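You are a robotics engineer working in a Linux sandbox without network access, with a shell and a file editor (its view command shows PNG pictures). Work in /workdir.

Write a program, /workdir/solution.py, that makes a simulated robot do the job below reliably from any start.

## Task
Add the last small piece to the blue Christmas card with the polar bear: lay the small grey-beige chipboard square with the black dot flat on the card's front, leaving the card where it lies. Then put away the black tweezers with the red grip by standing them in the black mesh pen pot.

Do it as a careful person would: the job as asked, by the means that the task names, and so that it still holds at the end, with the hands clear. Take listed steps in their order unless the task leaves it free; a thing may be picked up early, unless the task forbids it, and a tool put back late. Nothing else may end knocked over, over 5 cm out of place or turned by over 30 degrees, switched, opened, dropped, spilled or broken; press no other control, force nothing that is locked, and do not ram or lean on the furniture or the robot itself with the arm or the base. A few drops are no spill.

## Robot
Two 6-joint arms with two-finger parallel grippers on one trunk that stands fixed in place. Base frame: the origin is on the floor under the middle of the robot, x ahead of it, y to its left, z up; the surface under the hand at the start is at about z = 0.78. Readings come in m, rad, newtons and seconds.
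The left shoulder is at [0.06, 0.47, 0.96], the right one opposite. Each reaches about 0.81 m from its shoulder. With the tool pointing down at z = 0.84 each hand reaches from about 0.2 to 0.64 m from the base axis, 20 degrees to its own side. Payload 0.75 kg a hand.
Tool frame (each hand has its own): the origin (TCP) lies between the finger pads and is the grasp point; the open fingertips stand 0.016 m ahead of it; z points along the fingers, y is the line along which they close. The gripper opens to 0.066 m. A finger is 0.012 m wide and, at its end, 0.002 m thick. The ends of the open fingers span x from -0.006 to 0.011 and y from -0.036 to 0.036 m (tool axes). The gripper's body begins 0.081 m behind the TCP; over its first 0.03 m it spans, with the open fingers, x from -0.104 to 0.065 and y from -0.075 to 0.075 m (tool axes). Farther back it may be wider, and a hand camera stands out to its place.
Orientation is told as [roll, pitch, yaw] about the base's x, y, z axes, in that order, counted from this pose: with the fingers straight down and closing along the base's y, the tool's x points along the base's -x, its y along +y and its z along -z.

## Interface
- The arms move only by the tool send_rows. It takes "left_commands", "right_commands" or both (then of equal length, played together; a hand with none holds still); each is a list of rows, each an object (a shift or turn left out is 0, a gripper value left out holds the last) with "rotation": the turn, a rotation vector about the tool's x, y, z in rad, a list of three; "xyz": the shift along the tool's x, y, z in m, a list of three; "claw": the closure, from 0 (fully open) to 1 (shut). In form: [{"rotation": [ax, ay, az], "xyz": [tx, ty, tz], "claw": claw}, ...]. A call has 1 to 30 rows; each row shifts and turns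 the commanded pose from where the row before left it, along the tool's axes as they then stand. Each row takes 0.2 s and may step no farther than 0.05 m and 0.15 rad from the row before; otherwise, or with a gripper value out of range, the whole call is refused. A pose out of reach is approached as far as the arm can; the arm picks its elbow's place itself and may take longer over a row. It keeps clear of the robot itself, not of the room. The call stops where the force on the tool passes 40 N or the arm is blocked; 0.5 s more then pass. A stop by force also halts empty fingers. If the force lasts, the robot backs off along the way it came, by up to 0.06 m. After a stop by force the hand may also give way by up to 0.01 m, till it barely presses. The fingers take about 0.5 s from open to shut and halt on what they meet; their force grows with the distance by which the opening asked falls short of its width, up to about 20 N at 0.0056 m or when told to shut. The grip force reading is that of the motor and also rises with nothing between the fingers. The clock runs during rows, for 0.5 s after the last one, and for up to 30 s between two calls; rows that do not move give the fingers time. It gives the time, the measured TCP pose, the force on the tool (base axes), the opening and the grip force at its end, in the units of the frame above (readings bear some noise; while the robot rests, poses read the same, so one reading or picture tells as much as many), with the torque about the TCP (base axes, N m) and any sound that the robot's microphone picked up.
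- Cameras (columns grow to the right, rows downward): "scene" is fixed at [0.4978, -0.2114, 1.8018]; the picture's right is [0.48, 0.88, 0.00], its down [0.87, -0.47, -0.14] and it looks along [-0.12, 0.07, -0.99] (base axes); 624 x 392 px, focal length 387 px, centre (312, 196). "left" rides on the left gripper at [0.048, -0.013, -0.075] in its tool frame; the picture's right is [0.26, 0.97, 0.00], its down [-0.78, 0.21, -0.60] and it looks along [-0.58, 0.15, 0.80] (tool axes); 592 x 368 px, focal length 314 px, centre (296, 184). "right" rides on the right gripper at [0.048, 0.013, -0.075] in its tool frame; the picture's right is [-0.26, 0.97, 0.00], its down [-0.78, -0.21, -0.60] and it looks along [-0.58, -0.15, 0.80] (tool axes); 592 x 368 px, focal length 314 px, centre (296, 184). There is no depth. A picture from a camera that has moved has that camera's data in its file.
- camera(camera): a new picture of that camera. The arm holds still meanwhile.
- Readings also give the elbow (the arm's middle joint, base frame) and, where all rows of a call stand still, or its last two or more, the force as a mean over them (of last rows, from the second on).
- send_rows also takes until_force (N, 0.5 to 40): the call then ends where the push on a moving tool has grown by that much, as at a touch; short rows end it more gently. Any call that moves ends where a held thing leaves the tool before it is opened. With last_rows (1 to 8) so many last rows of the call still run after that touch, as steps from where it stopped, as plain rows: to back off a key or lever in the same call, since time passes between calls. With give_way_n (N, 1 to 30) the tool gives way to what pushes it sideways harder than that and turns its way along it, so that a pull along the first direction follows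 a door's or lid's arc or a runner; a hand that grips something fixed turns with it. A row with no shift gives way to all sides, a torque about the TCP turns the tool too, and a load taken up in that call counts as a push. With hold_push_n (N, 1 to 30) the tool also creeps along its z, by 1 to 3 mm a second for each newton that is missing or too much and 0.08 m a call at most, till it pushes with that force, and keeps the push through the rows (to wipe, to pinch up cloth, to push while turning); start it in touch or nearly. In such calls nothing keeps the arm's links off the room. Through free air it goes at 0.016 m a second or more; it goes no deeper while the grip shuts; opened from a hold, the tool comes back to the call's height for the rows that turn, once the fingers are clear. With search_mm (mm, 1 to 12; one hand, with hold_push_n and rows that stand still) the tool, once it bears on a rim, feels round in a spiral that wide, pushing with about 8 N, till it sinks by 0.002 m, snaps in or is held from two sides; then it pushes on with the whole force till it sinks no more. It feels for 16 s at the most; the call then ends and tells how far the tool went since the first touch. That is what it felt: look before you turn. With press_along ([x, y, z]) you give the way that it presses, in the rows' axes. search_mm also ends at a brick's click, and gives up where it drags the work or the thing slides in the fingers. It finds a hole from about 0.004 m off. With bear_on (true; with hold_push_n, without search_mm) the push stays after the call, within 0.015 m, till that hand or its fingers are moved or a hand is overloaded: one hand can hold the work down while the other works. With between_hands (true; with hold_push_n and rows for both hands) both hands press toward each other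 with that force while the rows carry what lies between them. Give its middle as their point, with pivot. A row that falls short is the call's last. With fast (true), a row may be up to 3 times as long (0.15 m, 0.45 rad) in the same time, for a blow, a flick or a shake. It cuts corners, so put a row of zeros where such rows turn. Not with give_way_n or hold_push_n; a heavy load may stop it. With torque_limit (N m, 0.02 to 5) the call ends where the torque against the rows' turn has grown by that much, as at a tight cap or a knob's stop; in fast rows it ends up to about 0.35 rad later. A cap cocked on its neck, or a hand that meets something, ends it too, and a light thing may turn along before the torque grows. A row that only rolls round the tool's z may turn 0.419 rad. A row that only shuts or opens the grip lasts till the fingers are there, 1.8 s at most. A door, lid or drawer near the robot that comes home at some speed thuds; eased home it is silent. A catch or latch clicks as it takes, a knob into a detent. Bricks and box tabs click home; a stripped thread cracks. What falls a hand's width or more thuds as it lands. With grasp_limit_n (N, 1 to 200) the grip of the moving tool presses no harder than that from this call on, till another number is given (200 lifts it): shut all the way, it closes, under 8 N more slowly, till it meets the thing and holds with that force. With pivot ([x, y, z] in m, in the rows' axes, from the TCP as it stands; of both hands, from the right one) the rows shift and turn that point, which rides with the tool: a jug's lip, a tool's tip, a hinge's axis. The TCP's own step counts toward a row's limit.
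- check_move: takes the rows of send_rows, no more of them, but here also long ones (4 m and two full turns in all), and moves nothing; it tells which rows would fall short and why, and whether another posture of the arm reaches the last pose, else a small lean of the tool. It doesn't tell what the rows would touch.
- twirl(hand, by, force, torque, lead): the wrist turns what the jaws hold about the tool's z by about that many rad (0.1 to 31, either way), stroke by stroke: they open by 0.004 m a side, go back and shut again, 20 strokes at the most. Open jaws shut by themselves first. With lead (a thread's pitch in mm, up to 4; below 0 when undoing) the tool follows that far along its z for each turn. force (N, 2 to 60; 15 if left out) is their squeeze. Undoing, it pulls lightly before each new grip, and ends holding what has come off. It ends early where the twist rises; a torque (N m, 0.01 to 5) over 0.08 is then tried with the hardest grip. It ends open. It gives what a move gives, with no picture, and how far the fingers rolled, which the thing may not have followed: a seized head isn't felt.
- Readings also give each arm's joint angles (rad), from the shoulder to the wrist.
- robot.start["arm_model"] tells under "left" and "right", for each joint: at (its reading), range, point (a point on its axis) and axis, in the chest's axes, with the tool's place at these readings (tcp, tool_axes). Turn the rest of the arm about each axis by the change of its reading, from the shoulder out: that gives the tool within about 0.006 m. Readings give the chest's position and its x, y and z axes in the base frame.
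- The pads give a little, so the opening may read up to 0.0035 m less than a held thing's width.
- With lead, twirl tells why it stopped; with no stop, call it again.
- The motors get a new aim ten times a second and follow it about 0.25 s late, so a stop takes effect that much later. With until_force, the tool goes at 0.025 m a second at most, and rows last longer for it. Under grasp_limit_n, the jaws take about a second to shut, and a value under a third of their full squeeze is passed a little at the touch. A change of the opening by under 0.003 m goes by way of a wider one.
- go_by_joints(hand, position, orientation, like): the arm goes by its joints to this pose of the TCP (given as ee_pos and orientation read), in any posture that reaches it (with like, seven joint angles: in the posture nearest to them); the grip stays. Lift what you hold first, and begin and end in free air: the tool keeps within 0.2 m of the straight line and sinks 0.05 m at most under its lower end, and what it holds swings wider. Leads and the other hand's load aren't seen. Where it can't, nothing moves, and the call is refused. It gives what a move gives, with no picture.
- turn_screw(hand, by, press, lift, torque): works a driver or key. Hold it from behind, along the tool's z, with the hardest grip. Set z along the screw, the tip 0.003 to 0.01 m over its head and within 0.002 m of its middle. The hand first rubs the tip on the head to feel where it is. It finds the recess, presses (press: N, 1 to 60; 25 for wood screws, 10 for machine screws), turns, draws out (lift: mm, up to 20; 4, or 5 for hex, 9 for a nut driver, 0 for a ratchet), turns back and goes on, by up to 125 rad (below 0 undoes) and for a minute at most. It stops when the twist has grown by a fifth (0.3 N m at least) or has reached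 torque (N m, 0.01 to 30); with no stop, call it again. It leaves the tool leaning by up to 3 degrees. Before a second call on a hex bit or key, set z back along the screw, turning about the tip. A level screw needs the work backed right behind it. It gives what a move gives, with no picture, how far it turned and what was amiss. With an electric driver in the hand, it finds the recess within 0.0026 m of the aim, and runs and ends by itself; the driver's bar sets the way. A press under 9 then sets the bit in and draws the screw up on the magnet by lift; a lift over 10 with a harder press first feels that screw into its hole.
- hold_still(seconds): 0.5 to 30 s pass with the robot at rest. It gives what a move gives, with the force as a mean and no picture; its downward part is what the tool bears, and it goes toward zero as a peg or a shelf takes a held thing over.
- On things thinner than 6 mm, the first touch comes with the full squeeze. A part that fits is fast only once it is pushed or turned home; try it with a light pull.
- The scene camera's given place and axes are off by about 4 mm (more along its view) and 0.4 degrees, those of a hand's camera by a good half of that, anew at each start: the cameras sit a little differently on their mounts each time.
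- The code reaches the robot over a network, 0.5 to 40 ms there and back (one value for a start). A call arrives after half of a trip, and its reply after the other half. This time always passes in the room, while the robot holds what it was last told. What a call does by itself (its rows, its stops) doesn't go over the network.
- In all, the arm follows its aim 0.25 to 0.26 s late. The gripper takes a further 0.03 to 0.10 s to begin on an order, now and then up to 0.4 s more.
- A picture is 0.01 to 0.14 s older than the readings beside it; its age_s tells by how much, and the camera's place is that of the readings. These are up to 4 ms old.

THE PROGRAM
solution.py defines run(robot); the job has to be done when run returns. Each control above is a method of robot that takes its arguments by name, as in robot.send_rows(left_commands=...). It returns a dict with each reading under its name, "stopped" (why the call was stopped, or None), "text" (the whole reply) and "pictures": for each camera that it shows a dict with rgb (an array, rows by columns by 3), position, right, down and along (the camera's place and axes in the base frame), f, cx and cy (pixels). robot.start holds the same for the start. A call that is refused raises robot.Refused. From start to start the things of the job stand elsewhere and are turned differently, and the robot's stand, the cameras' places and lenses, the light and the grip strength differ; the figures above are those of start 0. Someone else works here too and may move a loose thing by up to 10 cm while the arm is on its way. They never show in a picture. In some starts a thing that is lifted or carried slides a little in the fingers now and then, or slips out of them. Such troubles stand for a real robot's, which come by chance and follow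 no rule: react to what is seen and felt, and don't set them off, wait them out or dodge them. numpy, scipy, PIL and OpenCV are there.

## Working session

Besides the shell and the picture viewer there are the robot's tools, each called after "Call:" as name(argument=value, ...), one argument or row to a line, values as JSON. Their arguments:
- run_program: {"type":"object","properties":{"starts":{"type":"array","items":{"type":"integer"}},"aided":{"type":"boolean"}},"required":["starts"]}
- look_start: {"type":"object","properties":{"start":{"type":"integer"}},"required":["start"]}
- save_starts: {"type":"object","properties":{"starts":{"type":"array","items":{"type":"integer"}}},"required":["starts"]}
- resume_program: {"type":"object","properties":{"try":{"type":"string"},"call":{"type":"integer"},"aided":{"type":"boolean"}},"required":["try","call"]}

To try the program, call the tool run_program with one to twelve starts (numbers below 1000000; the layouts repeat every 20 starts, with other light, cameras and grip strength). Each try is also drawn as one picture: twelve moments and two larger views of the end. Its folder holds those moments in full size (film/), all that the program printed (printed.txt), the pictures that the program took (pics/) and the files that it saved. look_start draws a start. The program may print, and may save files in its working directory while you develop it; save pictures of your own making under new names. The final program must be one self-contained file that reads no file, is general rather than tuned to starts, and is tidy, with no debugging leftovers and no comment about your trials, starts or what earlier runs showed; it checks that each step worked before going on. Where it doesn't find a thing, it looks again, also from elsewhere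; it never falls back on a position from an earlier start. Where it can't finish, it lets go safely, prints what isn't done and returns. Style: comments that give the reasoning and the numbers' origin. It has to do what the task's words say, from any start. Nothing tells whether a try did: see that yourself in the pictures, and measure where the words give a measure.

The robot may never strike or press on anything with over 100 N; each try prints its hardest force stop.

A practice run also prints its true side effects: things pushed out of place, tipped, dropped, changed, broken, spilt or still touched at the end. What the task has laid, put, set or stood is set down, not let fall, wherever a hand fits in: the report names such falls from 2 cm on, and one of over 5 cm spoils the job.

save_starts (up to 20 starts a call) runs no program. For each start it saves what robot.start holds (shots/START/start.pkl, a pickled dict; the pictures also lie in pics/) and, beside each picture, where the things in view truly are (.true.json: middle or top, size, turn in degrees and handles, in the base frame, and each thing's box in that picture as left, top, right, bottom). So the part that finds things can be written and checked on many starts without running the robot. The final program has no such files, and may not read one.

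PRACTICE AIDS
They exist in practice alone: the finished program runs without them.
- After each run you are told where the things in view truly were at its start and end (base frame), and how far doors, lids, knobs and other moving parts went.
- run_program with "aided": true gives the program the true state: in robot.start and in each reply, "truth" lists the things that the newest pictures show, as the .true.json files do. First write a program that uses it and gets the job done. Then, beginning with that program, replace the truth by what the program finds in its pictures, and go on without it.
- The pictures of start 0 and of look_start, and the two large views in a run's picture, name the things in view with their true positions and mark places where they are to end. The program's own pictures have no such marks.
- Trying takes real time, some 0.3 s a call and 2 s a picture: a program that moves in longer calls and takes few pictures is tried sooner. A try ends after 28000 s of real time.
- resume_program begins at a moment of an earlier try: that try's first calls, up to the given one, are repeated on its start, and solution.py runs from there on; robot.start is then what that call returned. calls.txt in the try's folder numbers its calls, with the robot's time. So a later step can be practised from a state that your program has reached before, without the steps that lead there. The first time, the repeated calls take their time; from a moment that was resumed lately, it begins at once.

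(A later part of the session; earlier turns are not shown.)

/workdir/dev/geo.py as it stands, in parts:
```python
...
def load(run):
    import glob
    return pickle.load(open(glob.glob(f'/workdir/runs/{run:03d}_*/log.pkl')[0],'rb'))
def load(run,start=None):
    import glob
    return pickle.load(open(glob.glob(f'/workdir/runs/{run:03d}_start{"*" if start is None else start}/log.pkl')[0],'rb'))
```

Call:
run_program(
  starts=[206,207,208,209,210,211,212,213,214,215,216,217],
  aided=true,
)

```text
start 206: the program ran to its end; ended at 116 s after 65 calls; force stops 0; side effects: none; picture: runs/067_start206/film.png
truly, at the start (base frame, m): chipboard square middle [0.379, 0.224, 0.781], turned -124.0 degrees; tweezers middle [0.688, -0.189, 0.791], turned -99.0 degrees; pen pot middle [0.442, -0.39, 0.829], turned -121.0 degrees; card front middle [0.384, 0.0, 0.782], turned to -0.0 degrees (shut 0.0, open 172.0); ribbon bow middle [0.412, 0.015, 0.786], turned to -0.0 degrees (shut -4.0, open 60.0); ribbon bow middle [0.431, 0.038, 0.783], turned to -4.5 degrees (shut -9.0, open 60.0); wax pick middle [0.587, 0.013, 0.79], turned 99.0 degrees
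truly, at the end (base frame, m): chipboard square middle [0.379, -0.014, 0.785], turned -150.0 degrees; tweezers middle [0.424, -0.408, 0.841], turned -136.0 degrees; pen pot middle [0.442, -0.39, 0.829], turned -121.0 degrees; tweezer grip middle [0.428, -0.41, 0.849], turned to -0.0 degrees (shut 0.0, open 4.0); card offcut middle [0.525, 0.618, 0.784], turned -91.0 degrees; scrap tray middle [0.525, 0.63, 0.792], turned -90.0 degrees; card offcut middle [0.525, 0.642, 0.784], turned -87.0 degrees; card offcut middle [0.525, 0.666, 0.784], turned -83.0 degrees
truly, parts that move: card front turns from 0 (shut) to 172 (open) degrees: -0 at the start, -0 to -0 on the way, -0 at the end; ribbon bow turns from -4 (shut) to 60 (open) degrees: -0 at the start, -3.2 to -0 on the way, -3.1 at the end; ribbon bow turns from -9 (shut) to 60 (open) degrees: -4.5 at the start, -4.5 to -4.1 on the way, -4.1 at the end; ribbon bow turns from -4 (shut) to 60 (open) degrees: -0 at the start, -3.1 to -0 on the way, -3.1 at the end; tweezer grip turns from 0 (shut) to 4 (open) degrees: -0 at the start, -0 to 1.2 on the way, -0 at the end; sequin box lid turns from 0 (shut) to 150 (open) degrees: -0 at the start, -0 to -0 on the way, -0 at the end; ribbon bow turns from -9 (shut) to 60 (open) degrees: -4.2 at the start, -4.5 to -4.2 on the way, -4.5 at the end

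start 207: the program ran to its end; ended at 561 s after 299 calls; force stops 0; side effects: none; picture: runs/067_start207/film.png
truly, at the start (base frame, m): chipboard square middle [0.41, 0.149, 0.781], turned -99.0 degrees; tweezers middle [0.688, -0.139, 0.791], turned -99.0 degrees; pen pot middle [0.324, -0.271, 0.829], turned -122.0 degrees; ribbon bow middle [0.355, -0.04, 0.783], turned to -4.5 degrees (shut -9.0, open 60.0); ribbon bow middle [0.385, -0.04, 0.786], turned to -0.0 degrees (shut -4.0, open 60.0); card front middle [0.413, -0.053, 0.782], turned to -0.0 degrees (shut 0.0, open 172.0); wax pick middle [0.587, 0.063, 0.79], turned 99.0 degrees
truly, at the end (base frame, m): chipboard square middle [0.431, -0.051, 0.785], turned -118.0 degrees; tweezers middle [0.284, -0.215, 0.83], turned 148.0 degrees; pen pot middle [0.286, -0.217, 0.829], turned -122.0 degrees; tweezer grip middle [0.28, -0.218, 0.837], turned to -0.0 degrees (shut 0.0, open 4.0); card offcut middle [0.525, 0.644, 0.784], turned -95.0 degrees; card offcut middle [0.525, 0.668, 0.784], turned -91.0 degrees; scrap tray middle [0.525, 0.68, 0.792], turned -90.0 degrees
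truly, parts that move: ribbon bow turns from -9 (shut) to 60 (open) degrees: -4.5 at the start, -4.7 to -4.5 on the way, -4.6 at the end; ribbon bow turns from -4 (shut) to 60 (open) degrees: -0 at the start, -0 to -0 on the way, 0 at the end; card front turns from 0 (shut) to 172 (open) degrees: -0 at the start, -0 to -0 on the way, -0 at the end; tweezer grip turns from 0 (shut) to 4 (open) degrees: -0 at the start, -0 to 0.8 on the way, -0 at the end; sequin box lid turns from 0 (shut) to 150 (open) degrees: -0 at the start, -0 to -0 on the way, -0 at the end; ribbon bow turns from -4 (shut) to 60 (open) degrees: 0 at the start, 0 to 0 on the way, 0 at the end; ribbon bow turns from -4 (shut) to 60 (open) degrees: 0.4 at the start, -3.8 to 0.4 on the way, -3.8 at the end; ribbon bow turns from -9 (shut) to 60 (open) degrees: -4.7 at the start, -4.7 to -4 on the way, -4.7 at the end
Setback: stopped in row 17 (left hand): the held thing left the tool; the commanded pose is now the measured one
Setback: stopped in row 11 (right hand): the held thing left the tool; the commanded pose is now the measured one
Setback: the right hand cannot reach [ 0.399 -0.288  0.994]
Setback: the hand does not see the pot
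Setback: the hand does not see the pot

start 208: the program ran to its end; ended at 413 s after 209 calls; force stops 0; side effects: none; picture: runs/067_start208/film.png
truly, at the start (base frame, m): chipboard square middle [0.402, 0.107, 0.781], turned 41.0 degrees; tweezers middle [0.688, -0.189, 0.791], turned -99.0 degrees; pen pot middle [0.449, -0.304, 0.829], turned -33.0 degrees; card front middle [0.401, -0.133, 0.782], turned to -0.0 degrees (shut 0.0, open 172.0); ribbon bow middle [0.422, -0.11, 0.786], turned to -0.0 degrees (shut -4.0, open 60.0); ribbon bow middle [0.432, -0.081, 0.783], turned to -4.5 degrees (shut -9.0, open 60.0); pointed paper snowflake middle [0.608, -0.33, 0.786], turned -82.0 degrees; wax pick middle [0.587, 0.013, 0.79], turned 99.0 degrees; pick cap middle [0.641, -0.229, 0.791], turned 69.0 degrees; feathery paper snowflake middle [0.637, -0.182, 0.786], turned -72.0 degrees; pointed paper snowflake middle [0.661, -0.228, 0.786], turned -70.0 degrees; tweezer grip middle [0.686, -0.196, 0.796], turned to -0.0 degrees (shut 0.0, open 4.0)
truly, at the end (base frame, m): chipboard square middle [0.413, -0.15, 0.785], turned -38.0 degrees; tweezers middle [0.711, -0.318, 0.795], turned -65.0 degrees; pen pot middle [0.449, -0.304, 0.829], turned -33.0 degrees; card offcut middle [0.525, 0.594, 0.784], turned -95.0 degrees; scrap tray middle [0.525, 0.63, 0.792], turned -90.0 degrees
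truly, parts that move: card front turns from 0 (shut) to 172 (open) degrees: -0 at the start, -0 to -0 on the way, -0 at the end; ribbon bow turns from -4 (shut) to 60 (open) degrees: -0 at the start, -0 to -0 on the way, -0 at the end; ribbon bow turns from -9 (shut) to 60 (open) degrees: -4.5 at the start, -4.5 to -4.5 on the way, -4.5 at the end; tweezer grip turns from 0 (shut) to 4 (open) degrees: -0 at the start, -0 to 3.6 on the way, -0 at the end; sequin box lid turns from 0 (shut) to 150 (open) degrees: -0 at the start, -0 to -0 on the way, -0 at the end; ribbon bow turns from -4 (shut) to 60 (open) degrees: -0.1 at the start, -0.1 to -0 on the way, -0 at the end; ribbon bow turns from -9 (shut) to 60 (open) degrees: -3.7 at the start, -3.7 to -3.7 on the way, -3.7 at the end; ribbon bow turns from -9 (shut) to 60 (open) degrees: -3.9 at the start, -4.4 to -3.9 on the way, -4.4 at the end
Setback: stopped in row 14 (right hand): the held thing left the tool; the commanded pose is now the measured one
Setback: the hand does not see the tweezers at the same place as before
Setback: the hand does not see the tweezers at the same place as before
Setback: the hand does not see the tweezers at the same place as before
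Setback: the hand does not see the tweezers at the same place as before
Setback: the hand does not see the tweezers at the same place as before
Setback: the hand does not see the tweezers at the same place as before
Setback: stopped in row 13 (right hand): the held thing left the tool; the commanded pose is now the measured one
Not done: the tweezers are not seen in the pot.

start 209: the program ran to its end; ended at 150 s after 94 calls; force stops 0; side effects: none; picture: runs/067_start209/film.png
truly, at the start (base frame, m): chipboard square middle [0.369, 0.217, 0.781], turned 180.0 degrees; tweezers middle [0.688, -0.189, 0.791], turned -99.0 degrees; pen pot middle [0.339, -0.24, 0.829], turned 168.0 degrees; card front middle [0.385, -0.002, 0.782], turned to -0.0 degrees (shut 0.0, open 172.0); ribbon bow middle [0.376, -0.032, 0.786], turned to -0.0 degrees (shut -4.0, open 60.0); ribbon bow middle [0.38, -0.062, 0.783], turned to -4.5 degrees (shut -9.0, open 60.0); wax pick middle [0.587, 0.013, 0.79], turned 99.0 degrees
truly, at the end (base frame, m): chipboard square middle [0.37, 0.02, 0.785], turned 78.0 degrees; christmas card middle [0.38, 0.0, 0.78], turned 76.0 degrees; tweezers middle [0.688, -0.189, 0.791], turned -99.0 degrees; pen pot middle [0.339, -0.24, 0.829], turned 168.0 degrees
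truly, parts that move: card front turns from 0 (shut) to 172 (open) degrees: -0 at the start, -0 to -0 on the way, -0 at the end; ribbon bow turns from -4 (shut) to 60 (open) degrees: -0 at the start, -0 to -0 on the way, -0 at the end; ribbon bow turns from -9 (shut) to 60 (open) degrees: -4.5 at the start, -4.5 to -4.5 on the way, -4.5 at the end; tweezer grip turns from 0 (shut) to 4 (open) degrees: -0 at the start, -0 to -0 on the way, -0 at the end; ribbon bow turns from -4 (shut) to 60 (open) degrees: 0.2 at the start, 0.2 to 0.2 on the way, 0.2 at the end; ribbon bow turns from -9 (shut) to 60 (open) degrees: -4.7 at the start, -4.7 to -4.6 on the way, -4.6 at the end; ribbon bow turns from -4 (shut) to 60 (open) degrees: 0.2 at the start, 0.2 to 0.2 on the way, 0.2 at the end; ribbon bow turns from -9 (shut) to 60 (open) degrees: -4.6 at the start, -4.6 to -4.6 on the way, -4.6 at the end
Setback: stopped in row 8 (left hand): the held thing left the tool; the commanded pose is now the measured one
Setback: stopped in row 23 (left hand): the held thing left the tool; the commanded pose is now the measured one

start 210: the program ran to its end; ended at 131 s after 77 calls; force stops 0; side effects: none; picture: runs/067_start210/film.png
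truly, at the start (base frame, m): chipboard square middle [0.378, 0.258, 0.781], turned 107.0 degrees; tweezers middle [0.688, -0.139, 0.791], turned -99.0 degrees; pen pot middle [0.428, -0.351, 0.829], turned -8.0 degrees; ribbon bow middle [0.357, 0.107, 0.786], turned to -0.0 degrees (shut -4.0, open 60.0); ribbon bow middle [0.331, 0.124, 0.783], turned to -4.5 degrees (shut -9.0, open 60.0); card front middle [0.373, 0.081, 0.782], turned to -0.0 degrees (shut 0.0, open 172.0); wax pick middle [0.587, 0.063, 0.79], turned 99.0 degrees; feathery paper snowflake middle [0.637, -0.132, 0.786], turned -72.0 degrees; pick cap middle [0.641, -0.18, 0.791], turned 69.0 degrees; pointed paper snowflake middle [0.608, -0.28, 0.786], turned -82.0 degrees; pointed paper snowflake middle [0.661, -0.178, 0.786], turned -70.0 degrees
truly, at the end (base frame, m): chipboard square middle [0.39, 0.081, 0.785], turned 124.0 degrees; tweezers middle [0.418, -0.354, 0.831], turned -99.0 degrees; pen pot middle [0.428, -0.351, 0.829], turned -8.0 degrees; tweezer grip middle [0.421, -0.355, 0.84], turned to -0.0 degrees (shut 0.0, open 4.0); card offcut middle [0.525, 0.644, 0.784], turned -95.0 degrees; card offcut middle [0.525, 0.668, 0.784], turned -91.0 degrees
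truly, parts that move: ribbon bow turns from -4 (shut) to 60 (open) degrees: -0 at the start, -0 to -0 on the way, -0 at the end; ribbon bow turns from -9 (shut) to 60 (open) degrees: -4.5 at the start, -4.5 to -3.9 on the way, -3.9 at the end; card front turns from 0 (shut) to 172 (open) degrees: -0 at the start, -0 to -0 on the way, -0 at the end; tweezer grip turns from 0 (shut) to 4 (open) degrees: -0 at the start, -0 to -0 on the way, -0 at the end; sequin box lid turns from 0 (shut) to 150 (open) degrees: -0 at the start, -0 to -0 on the way, -0 at the end; ribbon bow turns from -4 (shut) to 60 (open) degrees: -3.1 at the start, -3.1 to -3.1 on the way, -3.1 at the end; ribbon bow turns from -4 (shut) to 60 (open) degrees: -3.1 at the start, -4 to -0.2 on the way, -4 at the end; ribbon bow turns from -9 (shut) to 60 (open) degrees: -3.7 at the start, -4.5 to -3.7 on the way, -4.5 at the end

start 211: the program ran to its end; ended at 113 s after 65 calls; force stops 0; side effects: none; picture: runs/067_start211/film.png
truly, at the start (base frame, m): chipboard square middle [0.371, 0.196, 0.781], turned 51.0 degrees; tweezers middle [0.688, -0.189, 0.791], turned -99.0 degrees; pen pot middle [0.385, -0.243, 0.829], turned -127.0 degrees; card front middle [0.377, 0.033, 0.782], turned to -0.0 degrees (shut 0.0, open 172.0); ribbon bow middle [0.382, 0.003, 0.786], turned to -0.0 degrees (shut -4.0, open 60.0); ribbon bow middle [0.399, -0.023, 0.783], turned to -4.5 degrees (shut -9.0, open 60.0)
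truly, at the end (base frame, m): chipboard square middle [0.362, 0.043, 0.785], turned 14.0 degrees; tweezers middle [0.381, -0.235, 0.831], turned -169.0 degrees; pen pot middle [0.385, -0.243, 0.829], turned -127.0 degrees; tweezer grip middle [0.379, -0.24, 0.837], turned to -0.0 degrees (shut 0.0, open 4.0)
truly, parts that move: card front turns from 0 (shut) to 172 (open) degrees: -0 at the start, -0 to -0 on the way, -0 at the end; ribbon bow turns from -4 (shut) to 60 (open) degrees: -0 at the start, -3.1 to -0 on the way, -3.1 at the end; ribbon bow turns from -9 (shut) to 60 (open) degrees: -4.5 at the start, -4.5 to -4 on the way, -4.2 at the end; tweezer grip turns from 0 (shut) to 4 (open) degrees: -0 at the start, -0 to 0.3 on the way, -0 at the end; ribbon bow turns from -4 (shut) to 60 (open) degrees: -3.1 at the start, -3.1 to -0.2 on the way, -0.2 at the end; ribbon bow turns from -9 (shut) to 60 (open) degrees: -4.5 at the start, -4.5 to -4.5 on the way, -4.5 at the end; sequin box lid turns from 0 (shut) to 150 (open) degrees: -0 at the start, -0 to -0 on the way, -0 at the end

start 212: the program ran to its end; ended at 159 s after 96 calls; force stops 0; side effects: none; picture: runs/067_start212/film.png
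truly, at the start (base frame, m): chipboard square middle [0.388, 0.224, 0.781], turned 176.0 degrees; tweezers middle [0.688, -0.189, 0.791], turned -99.0 degrees; pen pot middle [0.406, -0.375, 0.829], turned -6.0 degrees; card front middle [0.387, -0.004, 0.782], turned to -0.0 degrees (shut 0.0, open 172.0); ribbon bow middle [0.375, -0.032, 0.786], turned to -0.0 degrees (shut -4.0, open 60.0); ribbon bow middle [0.375, -0.063, 0.783], turned to -4.5 degrees (shut -9.0, open 60.0); pointed paper snowflake middle [0.608, -0.33, 0.786], turned -82.0 degrees; pick cap middle [0.641, -0.229, 0.791], turned 69.0 degrees; feathery paper snowflake middle [0.637, -0.182, 0.786], turned -72.0 degrees; pointed paper snowflake middle [0.661, -0.228, 0.786], turned -70.0 degrees; wax pick middle [0.587, 0.013, 0.79], turned 99.0 degrees; tweezer grip middle [0.686, -0.196, 0.796], turned to -0.0 degrees (shut 0.0, open 4.0)
truly, at the end (base frame, m): chipboard square middle [0.38, 0.014, 0.785], turned 160.0 degrees; tweezers middle [0.387, -0.38, 0.838], turned -144.0 degrees; pen pot middle [0.406, -0.375, 0.829], turned -6.0 degrees; tweezer grip middle [0.389, -0.381, 0.846], turned to -0.0 degrees (shut 0.0, open 4.0); card offcut middle [0.525, 0.594, 0.784], turned -95.0 degrees; card offcut middle [0.525, 0.618, 0.784], turned -91.0 degrees; scrap tray middle [0.525, 0.63, 0.792], turned -90.0 degrees; card offcut middle [0.525, 0.642, 0.784], turned -87.0 degrees; card offcut middle [0.525, 0.666, 0.784], turned -83.0 degrees
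truly, parts that move: card front turns from 0 (shut) to 172 (open) degrees: -0 at the start, -0 to -0 on the way, -0 at the end; ribbon bow turns from -4 (shut) to 60 (open) degrees: -0 at the start, -4 to -0 on the way, -4 at the end; ribbon bow turns from -9 (shut) to 60 (open) degrees: -4.5 at the start, -4.5 to -4.5 on the way, -4.5 at the end; tweezer grip turns from 0 (shut) to 4 (open) degrees: -0 at the start, -0 to 0.1 on the way, -0 at the end; sequin box lid turns from 0 (shut) to 150 (open) degrees: -0 at the start, -0 to -0 on the way, -0 at the end; ribbon bow turns from -9 (shut) to 60 (open) degrees: -4.2 at the start, -4.2 to -4.2 on the way, -4.2 at the end; ribbon bow turns from -4 (shut) to 60 (open) degrees: -3.8 at the start, -3.8 to -0.2 on the way, -3.3 at the end; ribbon bow turns from -9 (shut) to 60 (open) degrees: -4.4 at the start, -4.5 to -3.7 on the way, -4.5 at the end
Setback: stopped in row 5 (left hand): the held thing left the tool; the commanded pose is now the measured one

start 213: the program ran to its end; ended at 208 s after 110 calls; force stops 0; side effects: none; picture: runs/067_start213/film.png
truly, at the start (base frame, m): chipboard square middle [0.378, 0.184, 0.781], turned -26.0 degrees; tweezers middle [0.688, -0.189, 0.791], turned -99.0 degrees; pen pot middle [0.393, -0.297, 0.829], turned 166.0 degrees; ribbon bow middle [0.321, 0.051, 0.783], turned to -4.5 degrees (shut -9.0, open 60.0); ribbon bow middle [0.351, 0.056, 0.786], turned to -0.0 degrees (shut -4.0, open 60.0); card front middle [0.381, 0.048, 0.782], turned to -0.0 degrees (shut 0.0, open 172.0); wax pick middle [0.587, 0.013, 0.79], turned 99.0 degrees
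truly, at the end (base frame, m): chipboard square middle [0.394, 0.059, 0.785], turned -16.0 degrees; tweezers middle [0.388, -0.296, 0.831], turned -151.0 degrees; pen pot middle [0.394, -0.302, 0.829], turned 164.0 degrees; tweezer grip middle [0.388, -0.301, 0.838], turned to -0.0 degrees (shut 0.0, open 4.0)
truly, parts that move: ribbon bow turns from -9 (shut) to 60 (open) degrees: -4.5 at the start, -4.5 to -4.1 on the way, -4.1 at the end; ribbon bow turns from -4 (shut) to 60 (open) degrees: -0 at the start, -3.8 to -0 on the way, -3.8 at the end; card front turns from 0 (shut) to 172 (open) degrees: -0 at the start, -0 to -0 on the way, -0 at the end; tweezer grip turns from 0 (shut) to 4 (open) degrees: -0 at the start, -0 to 0.4 on the way, -0 at the end; ribbon bow turns from -9 (shut) to 60 (open) degrees: -4.4 at the start, -4.5 to -4.4 on the way, -4.5 at the end; ribbon bow turns from -4 (shut) to 60 (open) degrees: -3.8 at the start, -3.8 to -3.8 on the way, -3.8 at the end
Setback: the hand does not see the tweezers at the same place as before
Setback: the tweezers had to be pulled nearer first

start 214: the program ran to its end; ended at 197 s after 104 calls; force stops 0; side effects: none; picture: runs/067_start214/film.png
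truly, at the start (base frame, m): chipboard square middle [0.381, 0.2, 0.781], turned 156.0 degrees; tweezers middle [0.688, -0.189, 0.791], turned -99.0 degrees; pen pot middle [0.363, -0.388, 0.829], turned -135.0 degrees; ribbon bow middle [0.356, 0.071, 0.783], turned to -4.5 degrees (shut -9.0, open 60.0); ribbon bow middle [0.369, 0.043, 0.786], turned to -0.0 degrees (shut -4.0, open 60.0); card front middle [0.371, 0.012, 0.782], turned to -0.0 degrees (shut 0.0, open 172.0); wax pick middle [0.587, 0.013, 0.79], turned 99.0 degrees
truly, at the end (base frame, m): chipboard square middle [0.387, 0.004, 0.785], turned 95.0 degrees; tweezers middle [0.346, -0.401, 0.839], turned -139.0 degrees; pen pot middle [0.364, -0.391, 0.829], turned -136.0 degrees; tweezer grip middle [0.348, -0.401, 0.848], turned to -0.0 degrees (shut 0.0, open 4.0)
truly, parts that move: ribbon bow turns from -9 (shut) to 60 (open) degrees: -4.5 at the start, -4.5 to -4.4 on the way, -4.4 at the end; ribbon bow turns from -4 (shut) to 60 (open) degrees: -0 at the start, -3.7 to -0 on the way, -3.7 at the end; card front turns from 0 (shut) to 172 (open) degrees: -0 at the start, -0 to -0 on the way, -0 at the end; tweezer grip turns from 0 (shut) to 4 (open) degrees: -0 at the start, -0 to -0 on the way, -0 at the end; sequin box lid turns from 0 (shut) to 150 (open) degrees: -0 at the start, -0 to -0 on the way, -0 at the end; ribbon bow turns from -4 (shut) to 60 (open) degrees: -4 at the start, -4 to -2.6 on the way, -4 at the end; ribbon bow turns from -9 (shut) to 60 (open) degrees: -3.8 at the start, -4.5 to -3.8 on the way, -4.5 at the end; ribbon bow turns from -4 (shut) to 60 (open) degrees: -4 at the start, -4 to -4 on the way, -4 at the end
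Setback: the hand does not see the tweezers at the same place as before
Setback: the tweezers had to be pulled nearer first

start 215: the program ran to its end; ended at 168 s after 105 calls; force stops 0; side effects: none; picture: runs/067_start215/film.png
truly, at the start (base frame, m): chipboard square middle [0.376, 0.131, 0.781], turned -87.0 degrees; tweezers middle [0.688, -0.189, 0.791], turned -99.0 degrees; pen pot middle [0.325, -0.316, 0.829], turned -51.0 degrees; ribbon bow middle [0.356, -0.03, 0.786], turned to -0.0 degrees (shut -4.0, open 60.0); card front middle [0.384, -0.017, 0.782], turned to -0.0 degrees (shut 0.0, open 172.0); ribbon bow middle [0.336, -0.053, 0.783], turned to -4.5 degrees (shut -9.0, open 60.0); pointed paper snowflake middle [0.608, -0.33, 0.786], turned -82.0 degrees; wax pick middle [0.587, 0.013, 0.79], turned 99.0 degrees; pick cap middle [0.641, -0.229, 0.791], turned 69.0 degrees; feathery paper snowflake middle [0.637, -0.182, 0.786], turned -72.0 degrees; pointed paper snowflake middle [0.661, -0.228, 0.786], turned -70.0 degrees; tweezer grip middle [0.686, -0.196, 0.796], turned to -0.0 degrees (shut 0.0, open 4.0)
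truly, at the end (base frame, m): chipboard square middle [0.386, 0.004, 0.785], turned -64.0 degrees; tweezers middle [0.32, -0.312, 0.83], turned -164.0 degrees; pen pot middle [0.325, -0.316, 0.829], turned -51.0 degrees; tweezer grip middle [0.319, -0.317, 0.838], turned to -0.0 degrees (shut 0.0, open 4.0); card offcut middle [0.525, 0.594, 0.784], turned -95.0 degrees; card offcut middle [0.525, 0.618, 0.784], turned -91.0 degrees; scrap tray middle [0.525, 0.63, 0.792], turned -90.0 degrees; card offcut middle [0.525, 0.642, 0.784], turned -87.0 degrees; card offcut middle [0.525, 0.666, 0.784], turned -83.0 degrees
truly, parts that move: ribbon bow turns from -4 (shut) to 60 (open) degrees: -0 at the start, -0 to 0.1 on the way, 0.1 at the end; card front turns from 0 (shut) to 172 (open) degrees: -0 at the start, -0 to -0 on the way, -0 at the end; ribbon bow turns from -9 (shut) to 60 (open) degrees: -4.5 at the start, -4.5 to -4.5 on the way, -4.5 at the end; tweezer grip turns from 0 (shut) to 4 (open) degrees: -0 at the start, -0 to -0 on the way, -0 at the end; sequin box lid turns from 0 (shut) to 150 (open) degrees: -0 at the start, -0 to -0 on the way, -0 at the end; ribbon bow turns from -9 (shut) to 60 (open) degrees: -4.1 at the start, -4.5 to -4 on the way, -4.5 at the end
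Setback: stopped in row 11 (left hand): the held thing left the tool; the commanded pose is now the measured one

start 216: the program ran to its end; ended at 205 s after 115 calls; force stops 0; side effects: none; picture: runs/067_start216/film.png
truly, at the start (base frame, m): chipboard square middle [0.395, 0.216, 0.781], turned 119.0 degrees; tweezers middle [0.688, -0.139, 0.791], turned -99.0 degrees; pen pot middle [0.413, -0.351, 0.829], turned 176.0 degrees; card front middle [0.403, 0.032, 0.782], turned to -0.0 degrees (shut 0.0, open 172.0); ribbon bow middle [0.428, 0.013, 0.786], turned to -0.0 degrees (shut -4.0, open 60.0); ribbon bow middle [0.457, 0.005, 0.783], turned to -4.5 degrees (shut -9.0, open 60.0); wax pick middle [0.587, 0.063, 0.79], turned 99.0 degrees; pointed paper snowflake middle [0.608, -0.28, 0.786], turned -82.0 degrees; pick cap middle [0.641, -0.18, 0.791], turned 69.0 degrees; feathery paper snowflake middle [0.637, -0.132, 0.786], turned -72.0 degrees; pointed paper snowflake middle [0.661, -0.178, 0.786], turned -70.0 degrees
truly, at the end (base frame, m): chipboard square middle [0.381, 0.029, 0.785], turned 141.0 degrees; christmas card middle [0.405, 0.033, 0.78], turned 144.0 degrees; tweezers middle [0.393, -0.366, 0.84], turned -145.0 degrees; pen pot middle [0.411, -0.352, 0.829], turned 176.0 degrees; tweezer grip middle [0.395, -0.364, 0.849], turned to -0.0 degrees (shut 0.0, open 4.0)
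truly, parts that move: card front turns from 0 (shut) to 172 (open) degrees: -0 at the start, -0 to -0 on the way, -0 at the end; ribbon bow turns from -4 (shut) to 60 (open) degrees: -0 at the start, -0 to -0 on the way, -0 at the end; ribbon bow turns from -9 (shut) to 60 (open) degrees: -4.5 at the start, -4.5 to -4.3 on the way, -4.3 at the end; tweezer grip turns from 0 (shut) to 4 (open) degrees: -0 at the start, -0 to 0.6 on the way, -0 at the end; sequin box lid turns from 0 (shut) to 150 (open) degrees: -0 at the start, -0 to -0 on the way, -0 at the end; ribbon bow turns from -4 (shut) to 60 (open) degrees: 0 at the start, 0 to 0 on the way, 0 at the end; ribbon bow turns from -4 (shut) to 60 (open) degrees: 0.1 at the start, 0.1 to 0.1 on the way, 0.1 at the end; ribbon bow turns from -9 (shut) to 60 (open) degrees: -4.3 at the start, -4.4 to -4.3 on the way, -4.4 at the end
Setback: stopped in row 6 (right hand): the held thing left the tool; the commanded pose is now the measured one

start 217: the program ran to its end; ended at 173 s after 97 calls; force stops 0; side effects: none; picture: runs/067_start217/film.png
truly, at the start (base frame, m): chipboard square middle [0.384, 0.159, 0.781], turned 25.0 degrees; tweezers middle [0.688, -0.189, 0.791], turned -99.0 degrees; pen pot middle [0.371, -0.299, 0.829], turned -89.0 degrees; card front middle [0.381, -0.073, 0.782], turned to -0.0 degrees (shut 0.0, open 172.0); ribbon bow middle [0.41, -0.061, 0.786], turned to -0.0 degrees (shut -4.0, open 60.0); ribbon bow middle [0.431, -0.039, 0.783], turned to -4.5 degrees (shut -9.0, open 60.0); wax pick middle [0.587, 0.013, 0.79], turned 99.0 degrees
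truly, at the end (base frame, m): chipboard square middle [0.376, -0.088, 0.785], turned 21.0 degrees; tweezers middle [0.352, -0.305, 0.838], turned -139.0 degrees; pen pot middle [0.371, -0.299, 0.829], turned -89.0 degrees; tweezer grip middle [0.354, -0.305, 0.846], turned to -0.0 degrees (shut 0.0, open 4.0); scrap tray middle [0.525, 0.63, 0.792], turned -90.0 degrees
truly, parts that move: card front turns from 0 (shut) to 172 (open) degrees: -0 at the start, -0 to -0 on the way, -0 at the end; ribbon bow turns from -4 (shut) to 60 (open) degrees: -0 at the start, -3.6 to -0 on the way, -3.6 at the end; ribbon bow turns from -9 (shut) to 60 (open) degrees: -4.5 at the start, -4.5 to -4.2 on the way, -4.5 at the end; tweezer grip turns from 0 (shut) to 4 (open) degrees: -0 at the start, -0 to -0 on the way, -0 at the end; ribbon bow turns from -4 (shut) to 60 (open) degrees: -3.6 at the start, -3.6 to -3.6 on the way, -3.6 at the end; ribbon bow turns from -9 (shut) to 60 (open) degrees: -4.5 at the start, -4.5 to -4.5 on the way, -4.5 at the end
Setback: stopped in row 6 (left hand): the held thing left the tool; the commanded pose is now the measured one
```

```bash
cd /workdir && tail -8 runs/067_start209/trace.txt | cut -c1-150; cat dev/pics.py; cat dev/rv.py; python3 - <<'E'
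import pickle,numpy as np,cv2
L=pickle.load(open('/workdir/runs/067_start209/log.pkl','rb'))
S=[e for e in L if e.get('cam')=='scene']
im=S[-3]['r']['pictures']['scene']['rgb']
cv2.imwrite('/tmp/a.png',cv2.resize(np.asarray(im)[...,::-1],None,fx=1.6,fy=1.6,interpolation=cv2.INTER_CUBIC))
E
```

```text
    find_card [380.   2. 780.] y345.0
#90(1) t143.0 l move to [0.3786 0.0641 0.93  ] err [ 0.1 -0.7  1.3] deg [-0.3 -0.2 -0. ] F [-1.8, -0.1, -8.9] w66.0/0.0  
#91(1) t147.6 l move to [0.2499 0.5202 1.0999] err [-0.7  2.   1.4] deg [-0.7 -0.2  0.1] F [-7.3, -3.9, -7.8] w66.0/0.1  
    find_pot [ 354. -246.  780.] y0.0
    shows_in_pot True
    find_square [382.5  13.8 780. ] y80.6
    find_card [394.  -4. 780.] y348.0
# end 
# pics.py cols scale crop(x0,y0,x1,y1 or -) run:start:n,n,n ...
import sys;sys.path.insert(0,'/workdir/dev')
from geo import *
cols,scale=int(sys.argv[1]),float(sys.argv[2]);crop=None if sys.argv[3]=='-' else [int(x) for x in sys.argv[3].split(',')]
ims=[];lab=[]
for a in sys.argv[4:]:
    run,start,ns=a.split(':');L=load(int(run),start)
    for n in ns.split(','):
        e=[e for e in L if e['tag']=='pic' and e['n']>=int(n)][0]
        im=np.ascontiguousarray(e['r']['pictures'][e['cam']]['rgb'][...,::-1])
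        if crop: im=im[crop[1]:crop[3],crop[0]:crop[2]]
        im=(255*(im/255.)**0.7).astype('uint8')
        ims.append(im);lab.append(f"s{start} #{e['n']}")
mont(ims,cols,'/tmp/a.png',scale,lab)
# helper: exec the sources; hv(run,start,n) = the view that the program had at call n
import sys,glob,pickle,re
exec(''.join(open(f'/workdir/src/{f}').read() for f in('a_head.py','b_see.py','c_arm.py','d_job.py')))
np.set_printoptions(suppress=True,linewidth=200,precision=3)
class _R:
    def camera(s,camera): return s.r
_L={}
def hv(run,start,n):
    k=f'/workdir/runs/{run:03d}_start{start}/log.pkl'
    if k not in _L: _L.clear();_L[k]=(pickle.load(open(k,'rb')),{})
    L,arms=_L[k];e=[e for e in L if e['tag']=='pic' and e['n']>=n][0]
    if e['cam']=='scene': return View(e['r']['pictures']['scene'],wood_tone(L[0]['r']['pictures']['scene']))
    if e['cam'] not in arms: r=_R();r.start=L[0]['r'];arms[e['cam']]=Arm(r,e['cam'])
    a=arms[e['cam']];a.reply=e['last'];a.twist,a.rise,a.mount,a.mount_quality=e['twist'],e['rise'],e['mount'],1;a.robot.r=e['r'];return a.look()
def scenes(run,start):
    hv(run,start,0);return [e['n'] for e in list(_L.values())[0][0] if e.get('cam')=='scene']
```

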